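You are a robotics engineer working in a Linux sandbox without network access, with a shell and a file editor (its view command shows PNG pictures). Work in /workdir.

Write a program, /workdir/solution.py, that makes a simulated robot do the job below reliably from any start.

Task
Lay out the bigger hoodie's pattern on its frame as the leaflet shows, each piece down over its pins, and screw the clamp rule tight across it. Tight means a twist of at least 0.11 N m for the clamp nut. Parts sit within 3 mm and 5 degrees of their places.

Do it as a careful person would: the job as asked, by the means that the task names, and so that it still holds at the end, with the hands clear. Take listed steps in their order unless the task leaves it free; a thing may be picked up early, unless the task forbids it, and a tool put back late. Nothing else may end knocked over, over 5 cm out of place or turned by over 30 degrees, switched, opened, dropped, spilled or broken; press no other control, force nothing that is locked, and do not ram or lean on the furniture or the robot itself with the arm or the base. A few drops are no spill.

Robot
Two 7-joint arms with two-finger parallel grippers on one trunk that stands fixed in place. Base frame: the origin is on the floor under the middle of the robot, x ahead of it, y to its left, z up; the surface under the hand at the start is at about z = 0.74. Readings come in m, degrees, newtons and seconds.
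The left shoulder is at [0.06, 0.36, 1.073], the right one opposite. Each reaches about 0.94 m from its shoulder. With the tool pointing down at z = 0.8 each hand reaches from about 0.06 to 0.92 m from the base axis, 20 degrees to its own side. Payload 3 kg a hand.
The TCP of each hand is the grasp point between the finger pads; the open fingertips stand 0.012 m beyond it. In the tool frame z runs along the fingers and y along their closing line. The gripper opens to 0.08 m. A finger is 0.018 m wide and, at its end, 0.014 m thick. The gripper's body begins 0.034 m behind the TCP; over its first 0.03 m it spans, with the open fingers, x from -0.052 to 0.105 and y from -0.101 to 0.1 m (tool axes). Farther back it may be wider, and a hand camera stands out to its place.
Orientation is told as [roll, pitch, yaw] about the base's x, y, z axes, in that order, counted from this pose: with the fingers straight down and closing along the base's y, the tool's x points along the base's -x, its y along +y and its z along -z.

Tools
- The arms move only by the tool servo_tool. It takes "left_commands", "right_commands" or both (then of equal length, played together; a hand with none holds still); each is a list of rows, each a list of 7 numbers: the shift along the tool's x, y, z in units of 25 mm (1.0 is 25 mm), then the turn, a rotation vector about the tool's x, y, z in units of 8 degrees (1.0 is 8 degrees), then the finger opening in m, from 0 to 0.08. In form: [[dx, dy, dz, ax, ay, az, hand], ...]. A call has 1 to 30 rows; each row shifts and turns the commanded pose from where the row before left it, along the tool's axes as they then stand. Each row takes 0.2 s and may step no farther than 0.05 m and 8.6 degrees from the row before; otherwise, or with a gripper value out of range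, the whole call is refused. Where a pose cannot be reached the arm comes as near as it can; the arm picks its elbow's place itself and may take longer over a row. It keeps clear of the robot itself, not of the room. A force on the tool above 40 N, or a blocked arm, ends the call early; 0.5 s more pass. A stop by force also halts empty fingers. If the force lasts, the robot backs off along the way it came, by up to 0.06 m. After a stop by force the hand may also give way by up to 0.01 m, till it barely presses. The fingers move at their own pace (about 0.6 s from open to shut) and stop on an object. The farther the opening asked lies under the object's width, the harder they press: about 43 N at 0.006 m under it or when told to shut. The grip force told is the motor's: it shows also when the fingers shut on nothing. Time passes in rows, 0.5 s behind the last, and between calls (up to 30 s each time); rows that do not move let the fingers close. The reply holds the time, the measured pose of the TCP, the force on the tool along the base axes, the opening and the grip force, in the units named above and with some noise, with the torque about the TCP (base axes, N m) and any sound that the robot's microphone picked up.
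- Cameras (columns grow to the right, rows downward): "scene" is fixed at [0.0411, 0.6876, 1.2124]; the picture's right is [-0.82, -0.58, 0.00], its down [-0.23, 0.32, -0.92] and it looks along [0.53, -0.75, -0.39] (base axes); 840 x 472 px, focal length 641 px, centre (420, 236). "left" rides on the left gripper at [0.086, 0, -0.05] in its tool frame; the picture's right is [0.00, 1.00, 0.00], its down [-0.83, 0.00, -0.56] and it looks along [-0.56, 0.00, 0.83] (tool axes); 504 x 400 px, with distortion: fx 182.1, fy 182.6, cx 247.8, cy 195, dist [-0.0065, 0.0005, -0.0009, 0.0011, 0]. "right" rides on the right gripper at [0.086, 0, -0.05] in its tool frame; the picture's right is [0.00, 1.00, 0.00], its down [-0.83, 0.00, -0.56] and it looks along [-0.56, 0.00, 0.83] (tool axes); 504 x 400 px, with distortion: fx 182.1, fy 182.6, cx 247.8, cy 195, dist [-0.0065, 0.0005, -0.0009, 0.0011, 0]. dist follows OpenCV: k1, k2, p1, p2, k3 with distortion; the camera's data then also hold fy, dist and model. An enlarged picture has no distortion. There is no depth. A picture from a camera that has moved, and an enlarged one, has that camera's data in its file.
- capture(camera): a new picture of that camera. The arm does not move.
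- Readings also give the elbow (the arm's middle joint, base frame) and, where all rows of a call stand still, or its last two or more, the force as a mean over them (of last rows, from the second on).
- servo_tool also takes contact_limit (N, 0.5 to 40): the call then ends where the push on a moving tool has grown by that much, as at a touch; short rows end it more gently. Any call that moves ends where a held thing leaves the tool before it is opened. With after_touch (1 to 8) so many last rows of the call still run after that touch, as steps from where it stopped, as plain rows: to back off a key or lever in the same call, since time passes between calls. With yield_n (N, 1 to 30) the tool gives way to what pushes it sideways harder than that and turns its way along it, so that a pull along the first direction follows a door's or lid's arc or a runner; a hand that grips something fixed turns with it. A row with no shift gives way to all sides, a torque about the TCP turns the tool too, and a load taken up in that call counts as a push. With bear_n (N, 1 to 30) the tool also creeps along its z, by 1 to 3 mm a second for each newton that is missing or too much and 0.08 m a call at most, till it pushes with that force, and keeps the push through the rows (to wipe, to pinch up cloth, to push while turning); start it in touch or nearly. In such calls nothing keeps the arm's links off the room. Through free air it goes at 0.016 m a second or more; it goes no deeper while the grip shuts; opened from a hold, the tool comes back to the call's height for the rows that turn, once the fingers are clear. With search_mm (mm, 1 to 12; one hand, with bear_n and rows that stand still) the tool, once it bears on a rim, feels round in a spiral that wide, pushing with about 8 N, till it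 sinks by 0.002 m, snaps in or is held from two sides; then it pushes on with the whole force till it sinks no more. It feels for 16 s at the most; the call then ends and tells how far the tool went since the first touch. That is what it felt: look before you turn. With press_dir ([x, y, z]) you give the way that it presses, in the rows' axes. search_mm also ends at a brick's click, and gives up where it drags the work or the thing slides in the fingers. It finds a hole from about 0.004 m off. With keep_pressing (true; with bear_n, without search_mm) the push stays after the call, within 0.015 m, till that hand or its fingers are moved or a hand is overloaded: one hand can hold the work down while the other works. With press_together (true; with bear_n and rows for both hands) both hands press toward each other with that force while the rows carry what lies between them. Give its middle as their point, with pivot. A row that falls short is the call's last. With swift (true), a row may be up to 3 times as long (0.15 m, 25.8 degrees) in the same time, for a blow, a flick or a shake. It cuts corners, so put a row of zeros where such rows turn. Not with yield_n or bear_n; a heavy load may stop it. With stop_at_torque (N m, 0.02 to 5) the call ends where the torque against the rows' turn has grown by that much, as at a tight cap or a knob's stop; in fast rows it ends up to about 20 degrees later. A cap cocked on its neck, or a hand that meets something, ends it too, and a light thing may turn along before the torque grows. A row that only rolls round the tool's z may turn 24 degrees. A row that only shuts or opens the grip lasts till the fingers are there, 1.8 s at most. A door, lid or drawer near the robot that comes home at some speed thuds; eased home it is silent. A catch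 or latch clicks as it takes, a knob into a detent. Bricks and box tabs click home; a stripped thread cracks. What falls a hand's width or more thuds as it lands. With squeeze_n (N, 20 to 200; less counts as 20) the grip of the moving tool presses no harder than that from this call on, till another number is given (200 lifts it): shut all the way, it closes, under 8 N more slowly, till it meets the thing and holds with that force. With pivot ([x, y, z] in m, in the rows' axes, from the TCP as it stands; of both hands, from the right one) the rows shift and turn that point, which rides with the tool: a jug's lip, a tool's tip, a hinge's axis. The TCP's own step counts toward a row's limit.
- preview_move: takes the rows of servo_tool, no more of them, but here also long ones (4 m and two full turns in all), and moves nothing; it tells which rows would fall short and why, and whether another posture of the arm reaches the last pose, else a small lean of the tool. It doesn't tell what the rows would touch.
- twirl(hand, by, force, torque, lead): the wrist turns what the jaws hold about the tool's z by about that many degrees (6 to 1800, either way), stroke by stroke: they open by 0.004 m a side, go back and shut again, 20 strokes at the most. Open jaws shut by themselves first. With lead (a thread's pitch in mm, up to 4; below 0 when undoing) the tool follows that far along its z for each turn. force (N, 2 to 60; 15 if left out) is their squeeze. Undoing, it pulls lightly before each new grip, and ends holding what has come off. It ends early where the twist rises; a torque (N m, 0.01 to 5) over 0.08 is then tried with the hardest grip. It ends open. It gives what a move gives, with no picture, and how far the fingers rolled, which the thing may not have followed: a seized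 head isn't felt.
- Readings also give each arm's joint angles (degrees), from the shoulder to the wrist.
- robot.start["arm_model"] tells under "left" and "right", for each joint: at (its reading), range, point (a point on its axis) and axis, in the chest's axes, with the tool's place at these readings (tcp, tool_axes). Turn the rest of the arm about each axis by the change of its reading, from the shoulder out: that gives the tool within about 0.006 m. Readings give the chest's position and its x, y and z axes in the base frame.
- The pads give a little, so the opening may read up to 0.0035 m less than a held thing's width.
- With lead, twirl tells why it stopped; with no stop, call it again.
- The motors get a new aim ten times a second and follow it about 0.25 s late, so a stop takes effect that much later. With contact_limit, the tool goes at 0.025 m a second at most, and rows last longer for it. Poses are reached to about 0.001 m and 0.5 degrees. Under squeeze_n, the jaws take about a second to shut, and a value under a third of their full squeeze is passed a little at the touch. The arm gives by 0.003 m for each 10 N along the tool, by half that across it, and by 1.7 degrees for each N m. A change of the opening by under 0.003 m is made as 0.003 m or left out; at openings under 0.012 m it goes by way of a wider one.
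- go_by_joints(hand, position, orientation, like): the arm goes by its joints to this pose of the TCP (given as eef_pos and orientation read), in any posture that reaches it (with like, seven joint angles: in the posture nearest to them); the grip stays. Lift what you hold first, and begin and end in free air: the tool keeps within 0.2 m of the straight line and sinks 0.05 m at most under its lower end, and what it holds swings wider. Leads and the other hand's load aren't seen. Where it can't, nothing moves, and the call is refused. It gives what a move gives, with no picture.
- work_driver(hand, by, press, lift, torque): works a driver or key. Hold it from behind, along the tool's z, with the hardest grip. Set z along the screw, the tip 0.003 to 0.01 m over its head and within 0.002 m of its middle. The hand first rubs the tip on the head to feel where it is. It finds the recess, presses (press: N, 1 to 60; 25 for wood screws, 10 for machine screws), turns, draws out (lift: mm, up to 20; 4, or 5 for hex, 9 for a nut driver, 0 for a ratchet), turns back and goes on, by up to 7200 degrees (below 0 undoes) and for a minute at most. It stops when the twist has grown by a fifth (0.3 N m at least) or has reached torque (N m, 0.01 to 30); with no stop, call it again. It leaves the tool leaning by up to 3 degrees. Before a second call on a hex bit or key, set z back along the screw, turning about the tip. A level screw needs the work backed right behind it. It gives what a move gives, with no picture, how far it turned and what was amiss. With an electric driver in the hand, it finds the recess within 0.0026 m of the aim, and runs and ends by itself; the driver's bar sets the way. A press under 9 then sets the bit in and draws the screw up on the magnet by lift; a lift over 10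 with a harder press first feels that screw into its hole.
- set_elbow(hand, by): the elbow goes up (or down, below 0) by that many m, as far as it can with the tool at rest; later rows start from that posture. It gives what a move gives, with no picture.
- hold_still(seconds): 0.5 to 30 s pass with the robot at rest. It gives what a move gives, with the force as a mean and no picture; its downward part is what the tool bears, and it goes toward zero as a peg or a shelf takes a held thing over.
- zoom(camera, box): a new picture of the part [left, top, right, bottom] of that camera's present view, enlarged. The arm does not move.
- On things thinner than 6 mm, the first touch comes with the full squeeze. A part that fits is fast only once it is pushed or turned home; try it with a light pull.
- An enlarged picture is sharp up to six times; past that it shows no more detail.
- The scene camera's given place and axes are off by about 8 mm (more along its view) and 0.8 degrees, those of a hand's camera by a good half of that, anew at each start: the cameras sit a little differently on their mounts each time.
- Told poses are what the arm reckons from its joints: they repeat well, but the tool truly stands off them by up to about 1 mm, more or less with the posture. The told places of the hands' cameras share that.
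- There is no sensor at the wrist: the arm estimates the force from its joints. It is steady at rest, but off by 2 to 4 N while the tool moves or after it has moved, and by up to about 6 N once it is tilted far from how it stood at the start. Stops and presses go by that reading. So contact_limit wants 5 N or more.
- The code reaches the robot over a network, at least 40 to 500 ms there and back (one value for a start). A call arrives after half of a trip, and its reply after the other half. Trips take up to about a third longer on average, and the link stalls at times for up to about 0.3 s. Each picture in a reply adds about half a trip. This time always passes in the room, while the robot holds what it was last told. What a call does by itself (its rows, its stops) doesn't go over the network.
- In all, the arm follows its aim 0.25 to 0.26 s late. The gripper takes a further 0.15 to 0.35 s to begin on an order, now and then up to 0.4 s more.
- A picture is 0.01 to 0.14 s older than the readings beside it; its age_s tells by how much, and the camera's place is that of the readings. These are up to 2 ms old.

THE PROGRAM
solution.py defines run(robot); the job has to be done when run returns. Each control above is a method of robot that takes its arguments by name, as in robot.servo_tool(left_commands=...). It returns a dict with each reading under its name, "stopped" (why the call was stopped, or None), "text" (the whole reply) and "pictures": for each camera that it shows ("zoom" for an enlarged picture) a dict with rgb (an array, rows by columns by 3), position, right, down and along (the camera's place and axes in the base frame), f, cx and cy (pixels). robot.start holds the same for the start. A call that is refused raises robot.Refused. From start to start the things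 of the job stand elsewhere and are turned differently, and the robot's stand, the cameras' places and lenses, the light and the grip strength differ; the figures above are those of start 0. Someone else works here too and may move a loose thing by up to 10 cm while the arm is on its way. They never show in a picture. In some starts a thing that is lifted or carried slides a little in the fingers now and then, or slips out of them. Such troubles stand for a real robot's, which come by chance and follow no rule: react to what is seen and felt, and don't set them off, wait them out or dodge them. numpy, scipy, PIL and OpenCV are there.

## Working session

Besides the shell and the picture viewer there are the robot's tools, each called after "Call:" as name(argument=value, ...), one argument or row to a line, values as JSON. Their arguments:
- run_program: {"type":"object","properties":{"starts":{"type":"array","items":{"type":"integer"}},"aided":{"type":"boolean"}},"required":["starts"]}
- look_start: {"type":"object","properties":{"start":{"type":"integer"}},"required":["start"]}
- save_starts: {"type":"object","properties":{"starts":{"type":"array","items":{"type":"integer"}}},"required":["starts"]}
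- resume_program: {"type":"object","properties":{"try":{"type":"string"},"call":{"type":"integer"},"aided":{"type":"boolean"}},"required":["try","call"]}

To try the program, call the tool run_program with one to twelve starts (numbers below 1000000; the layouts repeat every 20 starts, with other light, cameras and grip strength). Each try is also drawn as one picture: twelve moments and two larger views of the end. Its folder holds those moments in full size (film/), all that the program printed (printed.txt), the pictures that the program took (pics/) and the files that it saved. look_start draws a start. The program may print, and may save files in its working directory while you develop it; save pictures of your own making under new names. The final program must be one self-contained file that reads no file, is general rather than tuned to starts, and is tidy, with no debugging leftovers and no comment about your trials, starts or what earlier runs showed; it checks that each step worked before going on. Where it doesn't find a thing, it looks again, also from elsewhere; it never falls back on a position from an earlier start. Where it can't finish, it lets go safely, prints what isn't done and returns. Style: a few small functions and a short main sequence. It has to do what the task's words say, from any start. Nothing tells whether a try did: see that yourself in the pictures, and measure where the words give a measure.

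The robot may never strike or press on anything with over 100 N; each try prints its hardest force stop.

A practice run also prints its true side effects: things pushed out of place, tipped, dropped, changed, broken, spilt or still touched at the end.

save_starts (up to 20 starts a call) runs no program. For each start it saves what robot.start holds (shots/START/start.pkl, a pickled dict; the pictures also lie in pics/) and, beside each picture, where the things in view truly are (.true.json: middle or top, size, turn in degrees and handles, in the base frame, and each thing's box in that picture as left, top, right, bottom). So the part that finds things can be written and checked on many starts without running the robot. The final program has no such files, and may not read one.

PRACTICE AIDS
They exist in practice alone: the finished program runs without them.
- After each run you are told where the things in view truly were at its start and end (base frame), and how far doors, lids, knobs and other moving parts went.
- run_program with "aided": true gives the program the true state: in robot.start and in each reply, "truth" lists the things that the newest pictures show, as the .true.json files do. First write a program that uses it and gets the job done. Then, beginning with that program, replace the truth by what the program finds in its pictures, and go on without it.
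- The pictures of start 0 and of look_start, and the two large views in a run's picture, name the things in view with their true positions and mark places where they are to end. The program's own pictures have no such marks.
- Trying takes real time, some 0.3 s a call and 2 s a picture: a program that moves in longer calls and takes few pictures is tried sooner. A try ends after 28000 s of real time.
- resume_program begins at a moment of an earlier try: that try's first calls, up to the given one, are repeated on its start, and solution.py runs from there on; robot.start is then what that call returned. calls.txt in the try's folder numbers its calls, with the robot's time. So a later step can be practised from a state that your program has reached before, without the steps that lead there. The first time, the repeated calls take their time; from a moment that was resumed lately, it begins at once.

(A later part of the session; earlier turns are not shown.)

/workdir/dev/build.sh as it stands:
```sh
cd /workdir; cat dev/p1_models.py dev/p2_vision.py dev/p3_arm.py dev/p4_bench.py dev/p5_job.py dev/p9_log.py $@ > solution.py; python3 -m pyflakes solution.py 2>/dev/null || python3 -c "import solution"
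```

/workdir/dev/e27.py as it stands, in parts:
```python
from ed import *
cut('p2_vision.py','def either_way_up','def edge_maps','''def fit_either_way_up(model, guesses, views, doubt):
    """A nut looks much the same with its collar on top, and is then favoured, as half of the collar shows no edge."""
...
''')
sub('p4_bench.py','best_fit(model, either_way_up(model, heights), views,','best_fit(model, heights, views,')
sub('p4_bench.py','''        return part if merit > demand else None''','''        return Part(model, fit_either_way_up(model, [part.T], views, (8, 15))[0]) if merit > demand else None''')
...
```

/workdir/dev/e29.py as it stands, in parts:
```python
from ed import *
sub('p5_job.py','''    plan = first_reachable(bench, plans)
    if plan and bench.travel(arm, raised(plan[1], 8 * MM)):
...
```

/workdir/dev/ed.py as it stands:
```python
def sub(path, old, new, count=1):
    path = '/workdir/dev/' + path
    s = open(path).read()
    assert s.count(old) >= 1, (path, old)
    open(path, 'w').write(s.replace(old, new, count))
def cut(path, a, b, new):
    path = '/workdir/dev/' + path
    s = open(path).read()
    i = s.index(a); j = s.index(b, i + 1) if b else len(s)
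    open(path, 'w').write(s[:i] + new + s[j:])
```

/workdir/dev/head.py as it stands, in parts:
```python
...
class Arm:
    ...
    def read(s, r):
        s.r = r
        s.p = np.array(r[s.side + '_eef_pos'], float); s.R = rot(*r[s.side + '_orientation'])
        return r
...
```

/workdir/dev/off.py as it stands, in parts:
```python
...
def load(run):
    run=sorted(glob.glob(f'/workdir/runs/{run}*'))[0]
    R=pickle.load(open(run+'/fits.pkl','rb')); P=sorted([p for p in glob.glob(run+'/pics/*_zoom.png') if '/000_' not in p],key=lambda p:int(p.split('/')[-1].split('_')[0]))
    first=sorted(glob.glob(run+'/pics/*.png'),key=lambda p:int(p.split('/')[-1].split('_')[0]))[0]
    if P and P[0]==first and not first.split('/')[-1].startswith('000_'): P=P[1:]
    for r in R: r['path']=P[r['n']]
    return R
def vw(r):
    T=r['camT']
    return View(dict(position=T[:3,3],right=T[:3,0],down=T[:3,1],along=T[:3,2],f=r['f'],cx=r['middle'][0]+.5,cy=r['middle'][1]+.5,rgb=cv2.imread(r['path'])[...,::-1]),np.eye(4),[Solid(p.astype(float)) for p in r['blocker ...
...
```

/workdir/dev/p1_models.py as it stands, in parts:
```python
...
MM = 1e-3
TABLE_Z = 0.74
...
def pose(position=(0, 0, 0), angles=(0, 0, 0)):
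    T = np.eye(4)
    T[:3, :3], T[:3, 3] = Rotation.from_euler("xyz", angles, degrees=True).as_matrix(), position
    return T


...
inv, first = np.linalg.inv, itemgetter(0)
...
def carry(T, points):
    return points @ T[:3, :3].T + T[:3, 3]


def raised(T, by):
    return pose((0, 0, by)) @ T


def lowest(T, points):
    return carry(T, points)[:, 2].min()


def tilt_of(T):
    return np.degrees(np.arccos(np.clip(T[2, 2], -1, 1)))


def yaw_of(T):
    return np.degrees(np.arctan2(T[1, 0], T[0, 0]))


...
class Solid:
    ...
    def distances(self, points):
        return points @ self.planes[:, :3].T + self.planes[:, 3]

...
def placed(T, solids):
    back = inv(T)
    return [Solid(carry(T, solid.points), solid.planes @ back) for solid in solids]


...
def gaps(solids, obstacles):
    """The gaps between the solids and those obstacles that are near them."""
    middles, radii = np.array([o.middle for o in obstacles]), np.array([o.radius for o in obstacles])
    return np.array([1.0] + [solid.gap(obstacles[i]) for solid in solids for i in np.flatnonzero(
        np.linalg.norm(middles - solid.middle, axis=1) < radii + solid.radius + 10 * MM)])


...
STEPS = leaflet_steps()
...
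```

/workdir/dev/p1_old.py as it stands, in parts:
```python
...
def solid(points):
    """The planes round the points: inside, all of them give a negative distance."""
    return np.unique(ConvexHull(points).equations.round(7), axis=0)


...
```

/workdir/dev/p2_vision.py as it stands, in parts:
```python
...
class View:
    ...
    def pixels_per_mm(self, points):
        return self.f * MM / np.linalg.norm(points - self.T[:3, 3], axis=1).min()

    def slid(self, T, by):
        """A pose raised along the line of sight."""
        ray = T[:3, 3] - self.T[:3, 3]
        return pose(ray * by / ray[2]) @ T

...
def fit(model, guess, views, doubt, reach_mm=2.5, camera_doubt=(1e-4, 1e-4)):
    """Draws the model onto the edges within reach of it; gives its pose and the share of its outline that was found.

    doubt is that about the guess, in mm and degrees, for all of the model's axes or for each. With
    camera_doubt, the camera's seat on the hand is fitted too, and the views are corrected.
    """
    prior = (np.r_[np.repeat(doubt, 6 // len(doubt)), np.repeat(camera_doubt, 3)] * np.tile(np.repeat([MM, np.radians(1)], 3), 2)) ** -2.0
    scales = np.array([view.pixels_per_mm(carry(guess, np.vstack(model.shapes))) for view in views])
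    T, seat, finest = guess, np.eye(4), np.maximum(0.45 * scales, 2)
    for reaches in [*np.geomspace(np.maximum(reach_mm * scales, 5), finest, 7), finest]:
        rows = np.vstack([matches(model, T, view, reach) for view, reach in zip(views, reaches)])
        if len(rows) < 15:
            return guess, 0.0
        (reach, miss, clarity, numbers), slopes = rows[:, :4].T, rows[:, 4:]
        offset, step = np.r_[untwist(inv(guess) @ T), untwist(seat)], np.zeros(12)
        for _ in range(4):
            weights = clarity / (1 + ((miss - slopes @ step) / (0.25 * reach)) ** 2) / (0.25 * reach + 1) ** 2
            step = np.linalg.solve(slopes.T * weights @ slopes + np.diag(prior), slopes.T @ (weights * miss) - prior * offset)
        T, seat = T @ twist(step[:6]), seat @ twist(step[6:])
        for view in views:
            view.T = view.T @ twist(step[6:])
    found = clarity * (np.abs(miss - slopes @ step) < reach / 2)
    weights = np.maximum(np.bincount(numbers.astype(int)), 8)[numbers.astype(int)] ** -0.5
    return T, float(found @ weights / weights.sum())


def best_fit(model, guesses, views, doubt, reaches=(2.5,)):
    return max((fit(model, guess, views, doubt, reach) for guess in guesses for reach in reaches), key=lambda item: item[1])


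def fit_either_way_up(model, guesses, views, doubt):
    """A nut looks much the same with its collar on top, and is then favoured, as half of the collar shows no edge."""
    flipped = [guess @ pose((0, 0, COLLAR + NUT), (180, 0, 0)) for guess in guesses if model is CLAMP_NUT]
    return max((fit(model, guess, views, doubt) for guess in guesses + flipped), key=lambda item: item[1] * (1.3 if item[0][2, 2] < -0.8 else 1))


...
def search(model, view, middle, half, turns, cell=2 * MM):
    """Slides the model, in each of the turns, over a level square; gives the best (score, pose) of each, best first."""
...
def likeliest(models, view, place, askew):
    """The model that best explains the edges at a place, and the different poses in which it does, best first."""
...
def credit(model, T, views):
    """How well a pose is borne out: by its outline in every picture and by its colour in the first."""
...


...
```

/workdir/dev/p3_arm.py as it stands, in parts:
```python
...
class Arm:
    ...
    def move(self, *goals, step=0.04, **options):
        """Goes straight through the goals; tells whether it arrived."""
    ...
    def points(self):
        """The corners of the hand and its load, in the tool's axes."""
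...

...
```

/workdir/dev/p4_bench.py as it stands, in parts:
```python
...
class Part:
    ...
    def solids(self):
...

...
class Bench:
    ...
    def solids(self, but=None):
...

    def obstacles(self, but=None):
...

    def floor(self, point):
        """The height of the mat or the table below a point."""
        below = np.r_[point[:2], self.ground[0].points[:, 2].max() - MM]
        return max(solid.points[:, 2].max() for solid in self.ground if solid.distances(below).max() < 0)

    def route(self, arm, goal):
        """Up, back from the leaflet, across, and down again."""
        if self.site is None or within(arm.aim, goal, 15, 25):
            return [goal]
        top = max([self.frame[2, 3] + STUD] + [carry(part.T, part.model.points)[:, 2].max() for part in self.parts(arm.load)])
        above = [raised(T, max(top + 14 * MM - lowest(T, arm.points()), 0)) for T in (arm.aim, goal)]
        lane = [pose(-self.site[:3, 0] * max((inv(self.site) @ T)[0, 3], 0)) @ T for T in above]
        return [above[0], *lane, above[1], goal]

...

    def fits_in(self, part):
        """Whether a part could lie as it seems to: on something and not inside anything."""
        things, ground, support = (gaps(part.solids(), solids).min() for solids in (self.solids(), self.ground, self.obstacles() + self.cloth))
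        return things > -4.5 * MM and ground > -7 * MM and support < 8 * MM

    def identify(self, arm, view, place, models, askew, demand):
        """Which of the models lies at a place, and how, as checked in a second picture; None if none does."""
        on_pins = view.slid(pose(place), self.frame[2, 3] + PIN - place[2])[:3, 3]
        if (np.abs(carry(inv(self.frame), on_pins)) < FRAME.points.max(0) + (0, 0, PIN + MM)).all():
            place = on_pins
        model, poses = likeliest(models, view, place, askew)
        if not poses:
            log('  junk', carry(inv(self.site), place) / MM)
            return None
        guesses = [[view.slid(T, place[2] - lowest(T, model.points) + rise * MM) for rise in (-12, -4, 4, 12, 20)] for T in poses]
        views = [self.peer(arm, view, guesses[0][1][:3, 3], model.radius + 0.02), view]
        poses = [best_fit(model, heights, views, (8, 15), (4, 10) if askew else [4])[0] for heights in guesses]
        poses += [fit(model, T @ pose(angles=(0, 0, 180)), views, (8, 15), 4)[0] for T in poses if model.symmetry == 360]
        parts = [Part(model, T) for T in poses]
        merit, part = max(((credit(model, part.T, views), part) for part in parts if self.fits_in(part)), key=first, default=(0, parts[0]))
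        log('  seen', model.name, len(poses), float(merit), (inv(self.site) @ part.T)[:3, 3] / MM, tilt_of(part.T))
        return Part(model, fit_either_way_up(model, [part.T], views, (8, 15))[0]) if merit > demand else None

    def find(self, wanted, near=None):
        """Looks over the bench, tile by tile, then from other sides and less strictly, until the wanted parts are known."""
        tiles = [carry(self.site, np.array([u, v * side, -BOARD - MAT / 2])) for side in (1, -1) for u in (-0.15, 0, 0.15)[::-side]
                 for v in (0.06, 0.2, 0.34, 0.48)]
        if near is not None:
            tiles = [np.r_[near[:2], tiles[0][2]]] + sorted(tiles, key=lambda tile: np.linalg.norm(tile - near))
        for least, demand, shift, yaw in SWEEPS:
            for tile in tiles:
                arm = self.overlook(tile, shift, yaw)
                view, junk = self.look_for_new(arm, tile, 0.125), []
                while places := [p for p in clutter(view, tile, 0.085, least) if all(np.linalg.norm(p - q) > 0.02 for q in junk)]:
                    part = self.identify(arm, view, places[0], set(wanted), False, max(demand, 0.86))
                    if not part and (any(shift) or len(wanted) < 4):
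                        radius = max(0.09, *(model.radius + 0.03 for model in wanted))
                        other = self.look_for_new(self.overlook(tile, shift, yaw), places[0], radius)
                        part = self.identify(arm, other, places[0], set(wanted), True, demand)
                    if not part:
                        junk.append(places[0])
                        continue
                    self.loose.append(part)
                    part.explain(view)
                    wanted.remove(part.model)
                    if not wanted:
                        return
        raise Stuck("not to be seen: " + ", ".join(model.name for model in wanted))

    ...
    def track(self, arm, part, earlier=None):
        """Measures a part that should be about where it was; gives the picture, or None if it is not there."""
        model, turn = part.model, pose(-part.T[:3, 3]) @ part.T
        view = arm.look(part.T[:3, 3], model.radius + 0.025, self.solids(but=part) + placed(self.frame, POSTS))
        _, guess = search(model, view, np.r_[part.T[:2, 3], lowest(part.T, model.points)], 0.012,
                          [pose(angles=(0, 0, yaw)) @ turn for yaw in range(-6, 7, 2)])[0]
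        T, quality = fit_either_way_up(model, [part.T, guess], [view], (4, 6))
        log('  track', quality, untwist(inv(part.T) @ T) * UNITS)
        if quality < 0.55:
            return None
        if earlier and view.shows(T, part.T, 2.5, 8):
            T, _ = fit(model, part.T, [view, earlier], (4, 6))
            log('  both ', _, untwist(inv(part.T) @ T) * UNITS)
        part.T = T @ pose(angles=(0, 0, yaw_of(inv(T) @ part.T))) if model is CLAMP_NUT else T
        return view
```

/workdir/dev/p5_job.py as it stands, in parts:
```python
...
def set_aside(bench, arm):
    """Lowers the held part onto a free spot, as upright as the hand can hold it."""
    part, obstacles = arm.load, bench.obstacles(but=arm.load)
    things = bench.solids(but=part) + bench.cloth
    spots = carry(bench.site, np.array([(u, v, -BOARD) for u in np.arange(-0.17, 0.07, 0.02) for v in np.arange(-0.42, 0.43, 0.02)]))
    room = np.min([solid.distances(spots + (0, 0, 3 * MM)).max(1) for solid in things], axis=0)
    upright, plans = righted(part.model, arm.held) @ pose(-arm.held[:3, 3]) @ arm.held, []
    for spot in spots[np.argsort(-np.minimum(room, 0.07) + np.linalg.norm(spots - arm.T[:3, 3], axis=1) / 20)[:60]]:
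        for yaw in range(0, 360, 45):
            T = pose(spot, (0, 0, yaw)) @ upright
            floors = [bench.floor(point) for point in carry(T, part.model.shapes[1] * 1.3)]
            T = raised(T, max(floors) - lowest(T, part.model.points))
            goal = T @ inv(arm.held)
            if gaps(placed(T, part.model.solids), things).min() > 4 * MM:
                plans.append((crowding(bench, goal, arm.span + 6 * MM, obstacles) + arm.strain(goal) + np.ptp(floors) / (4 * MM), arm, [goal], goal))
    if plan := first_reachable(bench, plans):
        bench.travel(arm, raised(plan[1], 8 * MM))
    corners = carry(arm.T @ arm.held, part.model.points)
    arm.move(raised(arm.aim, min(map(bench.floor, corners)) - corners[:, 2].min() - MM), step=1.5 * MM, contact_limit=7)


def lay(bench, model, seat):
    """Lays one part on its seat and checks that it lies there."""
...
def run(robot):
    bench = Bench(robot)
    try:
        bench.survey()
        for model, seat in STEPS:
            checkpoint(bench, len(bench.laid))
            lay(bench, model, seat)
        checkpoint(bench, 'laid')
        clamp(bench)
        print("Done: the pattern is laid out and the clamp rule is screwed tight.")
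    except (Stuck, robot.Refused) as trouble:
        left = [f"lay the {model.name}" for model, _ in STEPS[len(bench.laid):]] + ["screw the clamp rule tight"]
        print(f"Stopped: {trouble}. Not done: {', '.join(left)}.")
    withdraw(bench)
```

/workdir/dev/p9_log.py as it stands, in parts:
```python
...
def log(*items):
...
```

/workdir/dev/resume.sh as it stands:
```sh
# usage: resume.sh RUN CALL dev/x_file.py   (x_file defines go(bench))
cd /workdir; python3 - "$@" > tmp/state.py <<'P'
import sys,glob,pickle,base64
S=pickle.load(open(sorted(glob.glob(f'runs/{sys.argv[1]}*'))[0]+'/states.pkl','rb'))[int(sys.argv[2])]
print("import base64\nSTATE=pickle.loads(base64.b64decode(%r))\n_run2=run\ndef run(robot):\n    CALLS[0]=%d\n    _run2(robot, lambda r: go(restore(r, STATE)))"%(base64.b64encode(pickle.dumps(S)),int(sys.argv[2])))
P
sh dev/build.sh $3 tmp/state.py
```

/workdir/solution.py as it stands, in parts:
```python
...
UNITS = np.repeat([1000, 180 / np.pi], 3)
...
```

View /workdir/tmp/a.png

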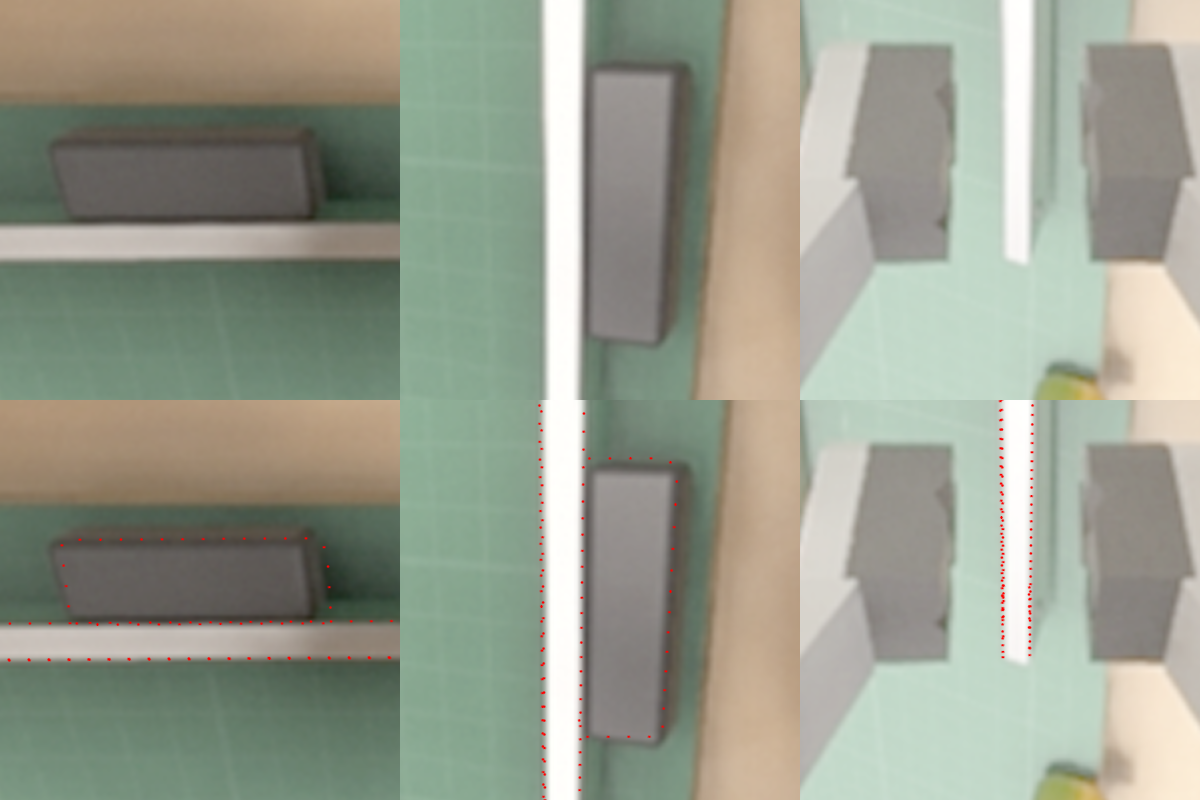

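```bash
cd /workdir/dev && cat > e31.py <<'E'
from ed import *
sub('p2_vision.py','return self.f * MM / np.linalg.norm(points - self.T[:3, 3], axis=1).min()','return self.f * MM / max(np.linalg.norm(points - self.T[:3, 3], axis=1).min(), 0.04)')
cut('p4_bench.py','    def floor(','    def route','''    def floors(self, points):
        """The heights of the mat or the table below the points."""
        below = points * (1, 1, 0) + (0, 0, TABLE_Z - 0.05)
        return np.max([solid.points[:, 2].max() * (solid.distances(below).max(1) < 0) for solid in self.ground], axis=0)

    def clearance(self, model, T):
        """How high above the mat or the table a part would be."""
        return lowest(T, model.points) - self.floors(carry(T, model.points)).min()

''')
sub('p5_job.py','''            floors = [bench.floor(point) for point in carry(T, part.model.shapes[1] * 1.3)]
            T = raised(T, max(floors) - lowest(T, part.model.points))''','''            floors = bench.floors(carry(T, part.model.shapes[1] * 1.3))
            T = raised(T, floors.max() - lowest(T, part.model.points))''')
sub('p5_job.py','''    corners = carry(arm.T @ arm.held, part.model.points)
    arm.move(raised(arm.aim, min(map(bench.floor, corners)) - corners[:, 2].min() - MM), step''','''    arm.move(raised(arm.aim, -bench.clearance(part.model, arm.T @ arm.held) - MM), step''')
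sub('p4_bench.py','''        part.T = T @ pose(angles=(0, 0, yaw_of(inv(T) @ part.T))) if model''','''        T = view.slid(T, max(-self.clearance(model, T) - 2 * MM, 0))
        part.T = T @ pose(angles=(0, 0, yaw_of(inv(T) @ part.T))) if model''')
cut('p4_bench.py','    def fits_in','    def identify','''    def fits_in(self, model, T):
        """Whether a part could lie as it seems to: on something and not inside anything."""
        things, ground, support = (gaps(placed(T, model.solids), solids).min() for solids in (self.solids(), self.ground, self.obstacles() + self.cloth))
        return things > -4.5 * MM and ground > -7 * MM and support < 8 * MM

''')
cut('p4_bench.py','        parts = [Part(model, T) for T in poses]','    def find(','''        merit, T = max(((credit(model, T, views) - 0.25 * (not self.fits_in(model, T)), T) for T in poses), key=first)
        log('  seen', model.name, len(poses), float(merit), (inv(self.site) @ T)[:3, 3] / MM, tilt_of(T))
        return Part(model, fit_either_way_up(model, [T], views, (8, 15))[0]) if merit > demand else None

''')
sub('p5_job.py','''    except (Stuck, robot.Refused) as trouble:
''','''    except Exception as trouble:
        log('TRACE', *__import__('traceback').format_exc().splitlines()[-7:])
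''')
E
python3 e31.py; grep -n "floor(" p[1-5]_[mvabj]*.py | grep -v "_v1"; cat > x_after.py <<'E'


def go(bench):
    for a in bench.arms: a.aim = a.told; a.load = None
    arm = min(bench.arms, key=lambda a: a.told[2, 3]); arm.opening = max(arm.width, 0.03); arm.move(raised(arm.aim, 0.04))
    try:
        for model, seat in STEPS[len(bench.laid):len(bench.laid) + 1]:
            lay(bench, model, seat)
        print('laid')
    except Stuck as e: print('stuck', e)
E
cd ..; sed -n '1058,1064p' runs/031_start37/calls.txt; sh dev/resume.sh 031_start37 1046 dev/x_after.py
```

```text
1058 1472.7 s servo_tool
1059 1474.1 s servo_tool
1060 1475.3 s servo_tool
1061 1477.3 s servo_tool
1062 1478.7 s servo_tool
1063 1478.8 s zoom
1064 1481.1 s servo_tool
```

Call:
resume_program(
  try="031_start37",
  call=1062,
)

```text
start 37: the program ran to its end; ended at 2493 s after 489 calls; force stops 0; side effects: none; picture: runs/032_start37/film.png
truly, at the start (base frame, m): front piece middle [0.45, 0.215, 0.76], turned -86.0 degrees; front piece middle [0.63, -0.305, 0.76], turned -93.0 degrees; yoke piece middle [0.66, -0.39, 0.76], turned -78.0 degrees; yoke piece middle [0.57, 0.125, 0.76], turned -98.0 degrees; side panel middle [0.642, 0.323, 0.751], turned 72.0 degrees; side panel middle [0.481, -0.483, 0.756], turned -173.0 degrees; sleeve piece middle [0.408, -0.291, 0.76], turned 93.0 degrees; sleeve piece middle [0.58, 0.215, 0.76], turned -94.0 degrees; cuff piece middle [0.742, 0.188, 0.76], turned 41.0 degrees; cuff piece middle [0.535, -0.39, 0.76], turned -104.0 degrees; hood half middle [0.655, 0.135, 0.76], turned -75.0 degrees; hood half middle [0.545, -0.315, 0.76], turned -110.0 degrees; centre strip middle [0.45, -0.362, 0.76],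 turned -90.0 degrees; neck insert middle [0.597, -0.39, 0.76], turned -65.0 degrees; hood gusset middle [0.424, 0.004, 0.76], turned 177.0 degrees; hem band middle [0.426, -0.152, 0.76], turned -90.0 degrees
truly, at the end (base frame, m): front piece middle [0.532, -0.126, 0.774], turned -90.0 degrees; front piece middle [0.532, -0.054, 0.774], turned -90.0 degrees; yoke piece middle [0.602, -0.126, 0.774], turned -90.0 degrees; yoke piece middle [0.602, -0.055, 0.774], turned -90.0 degrees; side panel middle [0.532, -0.018, 0.774], turned -90.0 degrees; side panel middle [0.532, -0.161, 0.774], turned -90.0 degrees; sleeve piece middle [0.556, -0.195, 0.774], turned -90.0 degrees; sleeve piece middle [0.556, 0.015, 0.774], turned -90.0 degrees; cuff piece middle [0.495, 0.015, 0.774], turned 89.0 degrees; cuff piece middle [0.495, -0.194, 0.774], turned -91.0 degrees; hood half middle [0.65, -0.121, 0.774], turned -90.0 degrees; hood half middle [0.651, -0.059, 0.774], turned -90.0 degrees; centre strip middle [0.532, -0.09, 0.774], turned -90.0 degrees; neck insert middle [0.602, -0.089, 0.774], turned -90.0 degrees; hood gusset middle [0.651, -0.09, 0.774], turned -91.0 degrees; hem band middle [0.475, -0.09, 0.774], turned -90.0 degrees
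laid
```

```bash
cd /workdir && sh dev/build.sh; grep -v "junk\|both\|  frame\|miss\|unwound" runs/032_start37/log.txt | sed -E 's/ \((-?[0-9.]+ ){6}.*//; s/ +/ /g' | cut -c1-100 | head -90
```

```text
-1 clamp rule 1480.80
-1 plan 0.84 right ([0.2 1.2 -0.0] [-0.1 0.0 -0.3])
0 track 0.55 [3.4 -2.0 2.0 0.4 -13.7 0.6]
1 track 0.45 [2.1 -3.4 1.0 0.5 -3.8 0.5]
5 seen clamp rule 1 0.39 [-243.5 96.5 128.5] 98.62
7 seen clamp rule 2 0.75 [-173.2 2.9 -7.1] 94.82
9 seen clamp rule 1 0.11 [-191.1 45.1 -0.4] 13.82
11 seen clamp rule 2 0.31 [-227.3 103.9 132.7] 82.01
12 seen clamp rule 1 0.12 [-191.1 41.7 0.5] 15.03
14 seen clamp rule 3 0.79 [-177.6 17.9 -8.1] 68.78
21 seen clamp rule 2 0.55 [-177.7 125.8 3.5] 100.12
23 seen clamp rule 4 0.65 [-188.3 71.6 4.8] 174.10
26 seen clamp rule 4 0.52 [-175.7 -103.9 -10.2] 84.39
46 seen clamp rule 4 0.59 [-230.3 -402.6 -10.9] 95.04
60 seen clamp rule 1 0.07 [-230.5 101.3 119.2] 93.78
62 seen clamp rule 2 0.81 [-169.7 -3.7 -14.1] 110.54
65 seen clamp rule 2 -0.00 [-236.5 89.1 116.7] 86.30
67 seen clamp rule 2 0.82 [-170.9 1.4 -11.5] 106.65
70 seen clamp rule 3 0.99 [-175.2 4.2 -10.5] 71.52
70 clamp rule 1832.20
70 plan 2.04 right ([0.6 -1.2 180.0])
71 track 0.57 [-0.4 8.8 -3.8 0.8 -3.6 0.9]
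72 track 0.55 [0.4 -0.8 -0.0 0.3 0.3 -0.1]
72 width 0.00 21.30
73 track 0.69 [-2.0 -3.5 -4.0 1.4 -6.2 0.8]
74 clamp rule 1860.40
74 plan 1.31 right ([1.7 21.8 -0.6])
75 track 0.93 [5.9 -1.9 -2.5 -1.7 17.1 0.5]
76 track 0.91 [6.1 8.2 -1.9 0.1 7.5 -0.8]
81 seen clamp rule 3 0.78 [-179.3 -1.1 -10.8] 84.34
85 seen clamp rule 3 0.73 [-179.4 0.8 -10.6] 84.82
88 seen clamp rule 3 0.93 [-169.9 4.9 -6.8] 110.59
88 clamp rule 1928.40
88 plan 7.59 right ([-20.5 0.1 90.2])
89 track 0.95 [-6.6 5.2 -0.5 -0.1 0.1 -3.3]
90 track 0.78 [-7.8 8.7 -0.4 0.0 -0.1 -2.8]
94 seen clamp rule 3 0.93 [-169.8 1.4 -7.3] 110.16
94 clamp rule 1954.80
97 seen clamp rule 2 0.23 [-218.5 99.1 131.2] 87.15
101 seen clamp rule 3 0.80 [-173.5 3.3 -8.5] 94.91
104 seen clamp rule 3 0.95 [-169.8 5.0 -7.2] 109.72
104 clamp rule 2014.00
107 seen clamp rule 1 -0.06 [-240.1 95.9 119.9] 96.79
109 seen clamp rule 2 0.80 [-172.8 2.3 -8.2] 95.16
112 seen clamp rule 1 0.15 [-235.4 117.9 128.9] 87.60
114 seen clamp rule 2 0.99 [-171.3 3.4 -6.6] 111.03
114 clamp rule 2062.70
117 seen clamp rule 1 0.28 [-235.3 118.2 126.9] 87.44
119 seen clamp rule 3 0.80 [-173.1 2.2 -7.1] 95.32
122 seen clamp rule 2 0.80 [-172.9 2.2 -7.5] 95.03
124 seen clamp rule 3 0.81 [-173.3 2.8 -6.7] 95.16
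126 seen clamp rule 1 0.51 [-189.0 -49.7 -16.1] 5.27
128 seen clamp rule 3 0.98 [-170.9 1.8 -10.7] 95.13
128 clamp rule 2135.30
128 plan 4.15 right ([-5.2 9.9 89.3])
129 track 0.97 [5.1 -4.3 0.9 0.0 -1.6 -0.4]
130 track 0.92 [6.8 -1.0 0.1 -0.0 -2.0 0.2]
130 width 5.40 28.20
130 plan 0.56 right ([38.3 -0.1 -0.0])
131 track 0.36 [-3.3 -11.1 -3.3 4.8 -0.7 -2.2]
135 seen clamp rule 1 0.25 [-18.7 268.0 138.1] 87.90
139 seen clamp rule 1 0.82 [-4.2 300.0 -6.1] 88.60
144 seen clamp rule 1 0.48 [-233.4 319.8 -14.6] 94.57
147 seen clamp rule 2 -0.01 [-19.7 245.8 120.4] 91.00
167 seen clamp rule 1 0.63 [208.6 -201.4 131.9] 77.03
178 seen clamp rule 4 0.52 [-230.2 -402.6 -7.9] 94.63
182 seen clamp rule 3 0.81 [-6.3 299.8 -7.8] 93.37
184 seen clamp rule 2 0.83 [-6.3 299.7 -7.8] 93.35
184 clamp rule 2367.00
184 plan 3.16 left ([0.1 -3.5 -95.8])
185 track 0.84 [0.1 0.8 0.0 0.1 -4.1 0.1]
186 track 0.87 [-0.3 -0.1 -0.3 -0.1 -0.7 -0.1]
186 width 43.50 27.20
186 plan 0.87 left ([-0.3 58.4 89.8])
187 track 0.67 [-4.9 -6.4 -2.2 -0.2 -18.2 -0.2]
190 seen clamp rule 1 1.14 [9.5 341.2 -14.4] 0.14
190 clamp rule 2415.90
190 plan 0.98 left ([-0.1 -0.0 -89.8] [-0.1 -0.1 -0.2])
191 track 0.97 [-0.0 0.4 -0.2 -0.2 -0.1 -0.1]
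192 track 0.77 [-3.2 0.7 -1.9 0.5 -0.7 -0.6]
192 width 43.60 27.90
192 STOP 1488 10 (left hand): the held thing left the tool; the commanded pose is now the measured o
192 move failed left True [2.6 125.0 0.4 -0.2 0.2 33.1]
192 plan 0.10 left ([0.1 -0.2 -90.0])
193 track 0.52 [10.4 12.3 0.1 -0.8 -11.6 0.1]
198 seen clamp rule 1 1.13 [-7.9 193.7 -5.6] 5.39
198 clamp rule 2458.70
198 plan 0.97 left ([-3.4 -4.2 -54.8] [-0.0 -0.3 -0.3])
199 track 0.93 [0.1 0.8 0.5 -0.0 -0.0 0.1]
200 track 0.81 [-2.8 -0.2 -1.1 0.7 1.1 -0.8]
```

```bash
cd /workdir/dev && cat > t34.py <<'E'
from off import *
import re,sys
run='032_start37'; R=load(run); S=pickle.load(open('/workdir/runs/031_start37/states.pkl','rb')); site=next(iter(S.values()))['site']
L=open(f'/workdir/runs/{run}/log.txt').read()
for m in list(re.finditer(r'(\d+) +seen clamp rule \d (\S+) \[(\S+) (\S+) (\S+)\] ([\d.]+)',L)):
    n=int(m[1])
    if float(m[2])<0.72 or not 60<float(m[6])<120 or n in (67,85,94,109,122,124): continue
    rs=[r for r in R if len(r['ns'])==2 and r['ns'][0]==n]; views=[vw(next(r for r in rs if r['n']==k)) for k in rs[0]['ns']]; view=views[1]
    place=carry(site,np.array([float(m[3]),float(m[4]),-18.2])*MM)
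    model,poses=likeliest([CLAMP_RULE],view,place,True)
    if not poses: print(n,'none'); continue
    guesses=[[view.slid(T,place[2]-lowest(T,model.points)+rise*MM) for rise in (-12,-4,4,12,20)] for T in poses]
    poses=[best_fit(model,h,views,(8,15),(4,10))[0] for h in guesses]
    print(n,m[2],m[6],'->',' | '.join(f'{c:.2f} t{tilt_of(T):.0f} u{(inv(site)@T)[0,3]/MM:.0f} v{(inv(site)@T)[1,3]/MM:.0f} low{(lowest(T,model.points)-site[2,3])/MM:.0f}' for c,T in sorted(((credit(model,T,views),T) for T in poses),key=first,reverse=True)[:3]))
E
cat > e32.py <<'E'
from ed import *
sub('p2_vision.py','''    scales = np.array([view''','''    if model is CLAMP_RULE and tilt_of(guess) > 45:
        prior[4] = 1e8                          # its face mirrors the mat, so edges don't tell how far it has rolled over
    scales = np.array([view''')
E
python3 e32.py; time python3 t34.py; cd ../runs; python3 - <<'E'
import glob,re,collections
c=collections.Counter(); n=0
for f in glob.glob('02[4-7]_*/log.txt')+glob.glob('031_*/log.txt'):
    n+=1; cur=None
    for l in open(f):
        m=re.match(r'-?\d+ ((hood|neck|centre|front|yoke|hem|side|cuff|sleeve|clamp)[a-z ]*) \d',l)
        if m: cur=m[1]
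        if 'held thing left' in l: c[cur]+=1; c[f[4:11]]+=1
print(n,dict(c))
E
```

```text
38 {'neck insert': 1, 'start27': 1, 'clamp nut': 2, 'start15': 2, 'cuff': 3, 'start26': 1, 'front': 2, 'start14': 2, 'sleeve': 2, 'start7/': 1, 'yoke': 1, 'start34': 4, 'side panel': 1, 'start36': 1, 'clamp rule': 1, 'start37': 1}Traceback (most recent call last):
  File "/workdir/dev/t34.py", line 3, in <module>
    run='032_start37'; R=load(run); S=pickle.load(open('/workdir/runs/031_start37/states.pkl','rb')); site=next(iter(S.values()))['site']
                         ~~~~^^^^^
  File "/workdir/dev/off.py", line 31, in load
    for r in R: r['path']=P[r['n']]
                          ~^^^^^^^^
IndexError: list index out of range

real	0m0.401s
user	0m0.547s
sys	0m0.037s
```

```bash
cd /workdir/dev && python3 - <<'E'
from ed import *
sub('off.py',"if P and P[0]==first and not first.split('/')[-1].startswith('000_'): P=P[1:]","if P and P[0]==first and not first.split('/')[-1].startswith('000_') and len(P)>1+max(r['n'] for r in R): P=P[1:]")
E
ls ../runs/032_start37/pics | sort -n | head -3; ls ../runs/032_start37/pics | grep -c zoom.png; tail -1 ../runs/032_start37/log.txt | cut -c1-30; time python3 t34.py
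```

```text
1131_zoom.json
1131_zoom.png
1133_zoom.json
207
206   lies [-1.1 0.3 -0.2 -0.1
7 none
14 0.79 68.78 -> 0.20 t86 u-217 v86 low-24
62 0.81 110.54 -> 0.81 t60 u-113 v7 low-28 | 0.72 t94 u-180 v5 low-21 | 0.67 t94 u-173 v9 low-24
70 0.99 71.52 -> 0.83 t60 u-114 v-5 low-23 | 0.68 t94 u-171 v-1 low-21 | 0.67 t10 u-197 v33 low20
81 none
88 0.93 110.59 -> 0.76 t90 u-172 v3 low-16 | 0.66 t94 u-179 v2 low-15 | 0.61 t90 u-178 v-4 low-16
101 none
104 0.95 109.72 -> 0.75 t90 u-172 v3 low-16 | 0.63 t94 u-179 v9 low-15 | 0.51 t6 u-189 v39 low1
114 none
119 none
128 0.98 95.13 -> 0.72 t90 u-171 v2 low-18 | 0.67 t94 u-179 v3 low-17 | 0.61 t90 u-178 v-3 low-19
139 0.82 88.60 -> 0.78 t94 u-7 v300 low-14 | 0.70 t94 u-4 v306 low-15 | 0.56 t94 u22 v304 low-15
182 0.81 93.37 -> 0.57 t81 u-81 v277 low-22
184 0.83 93.35 -> 0.20 t94 u-52 v345 low-21
real	1m18.771s
user	1m18.806s
sys	0m0.180s
```

```bash
cd /workdir/dev && python3 - <<'E'
from ed import *
sub('p2_vision.py','''    if model is CLAMP_RULE and tilt_of(guess) > 45:
        prior[4] = 1e8                          # its face mirrors the mat, so edges don't tell how far it has rolled over
''','')
E
cat > final.py <<'E'
"""dev/p1..p5 without the log lines -> solution.py"""
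import re,ast,sys
src=''.join(open(f'/workdir/dev/{n}.py').read() for n in ['p1_models','p2_vision','p3_arm','p4_bench','p5_job'])
out=[l for l in src.splitlines() if not re.match(r'\s*(if [^:]*: )?(log|checkpoint)\(',l)]
text='\n'.join(out)+'\n'; ast.parse(text)
assert not re.search(r'(?<![.\w])(log|checkpoint|UNITS|arm_time)\b',text)
open(sys.argv[1] if len(sys.argv)>1 else '/workdir/solution.py','w').write(text)
print(len(out),'lines; longest',max(map(len,out)))
E
python3 final.py /workdir/tmp/final.py; awk 'length>132 {print FILENAME":"FNR": "length}' /workdir/tmp/final.py | wc -l;  awk 'length>140 {print FNR": "$0}' /workdir/tmp/final.py; python3 -m pyflakes --version; python3 -m black --version
```

```text
1158 lines; longest 153
19
193:         spots += [foot * (1 - 2 / np.linalg.norm(foot)) + shift * along for shift in (-aside, aside) if a @ along - 2 < shift < b @ along + 2]
383:     return np.column_stack([np.full(len(points), reach), *nearest_edges(view, pixels[keep], normals, reach, model is BARE_BOARD), numbers[keep],
420:     return max((fit(model, guess, views, doubt) for guess in guesses + flipped), key=lambda item: item[1] * (1.3 if item[0][2, 2] < -0.8 else 1))
489:     fits = sorted(((quality, model, T) for model, start in starts for T, quality in [fit(model, start, [view], (8, 15), 4)]), key=first, reverse=True)
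601:                 self.note(self.robot.go_by_joints(hand=self.side, position=self.rest[:3, 3].tolist(), orientation=[0, 0, 0], like=self.posture))
827:         things, ground, support = (gaps(placed(T, model.solids), solids).min() for solids in (self.solids(), self.ground, self.obstacles() + self.cloth))
897:     return [hold.T @ pose(angles=(0, lean, yaw)) @ pose((0, 0, TIP - depth * MM)) @ DOWN for lean in leans for yaw in range(0, 360, hold.step)]
1055:                 plans.append((crowding(bench, goal, arm.span + 6 * MM, obstacles) + arm.strain(goal) + np.ptp(floors) / (4 * MM), arm, [goal], goal))
1065:         part = min((part for part in bench.loose if part.model is model), key=lambda part: np.linalg.norm((inv(bench.frame @ seat) @ part.T)[:3, 3]))
python3.13: No module named pyflakes
python3.13: No module named black
```

```bash
cd /workdir/dev && awk 'length>130 && length<=140 {print FNR": "$0}' /workdir/tmp/final.py
```

```text
308:         return np.abs(np.log(np.median(self.colours[inside > 0], 0) / np.median(self.colours[around], 0))).max() if around.any() else 0
393:     prior = (np.r_[np.repeat(doubt, 6 // len(doubt)), np.repeat(camera_doubt, 3)] * np.tile(np.repeat([MM, np.radians(1)], 3), 2)) ** -2.0
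487:             search(model, view, place, min(model.radius * 0.9 + 0.01, 0.09), turns_of(model, askew))[:300 if askew else 1] if score > 0.33]
490:     good = distinct([(model, T) for quality, model, T in fits if model is fits[0][1] and quality > max(0.55, fits[0][0] - 0.2)], 4)
498:         if len(kept) < count and not any(model is other and within(T, twin, 12, 17) for other, U in kept for twin in twins(model, U)):
514:     contours, _ = cv2.findContours(cv2.morphologyEx(seen, cv2.MORPH_OPEN, np.ones((3, 3))), cv2.RETR_EXTERNAL, cv2.CHAIN_APPROX_SIMPLE)
847:         tiles = [carry(self.site, np.array([u, v * side, -BOARD - MAT / 2])) for side in (1, -1) for u in (-0.15, 0, 0.15)[::-side]
939:     return next((T for T in ways if tilt_of(T @ DOWN) < LEAN and lowest(T, hand) > lowest(T @ held, model.points) + 2.5 * MM), DOWN)
947:         for cost, arm, grip in free_grips(bench, part, hold, failed) for T in twins(part.model, seat) for goal in [bench.frame @ T @ grip]])
956:         (cost + askew(grip) + (6 - depth) / 4, arm, [part.T @ grip], hold, grip, None) for hold in part.model.holds for depth in (6, 4, 2)
967:         if not (arm.move(backed(goal, 15 * MM)) and arm.move(goal, step=4 * MM, contact_limit=12) if view else bench.travel(arm, goal)):
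1027:     if not (bench.travel(arm, bench.frame @ raised(seat, HOVER) @ inv(arm.held)) and align(bench, arm, raised(seat, HOVER), 4 * MM)):
1045:     spots = carry(bench.site, np.array([(u, v, -BOARD) for u in np.arange(-0.17, 0.07, 0.02) for v in np.arange(-0.42, 0.43, 0.02)]))
```

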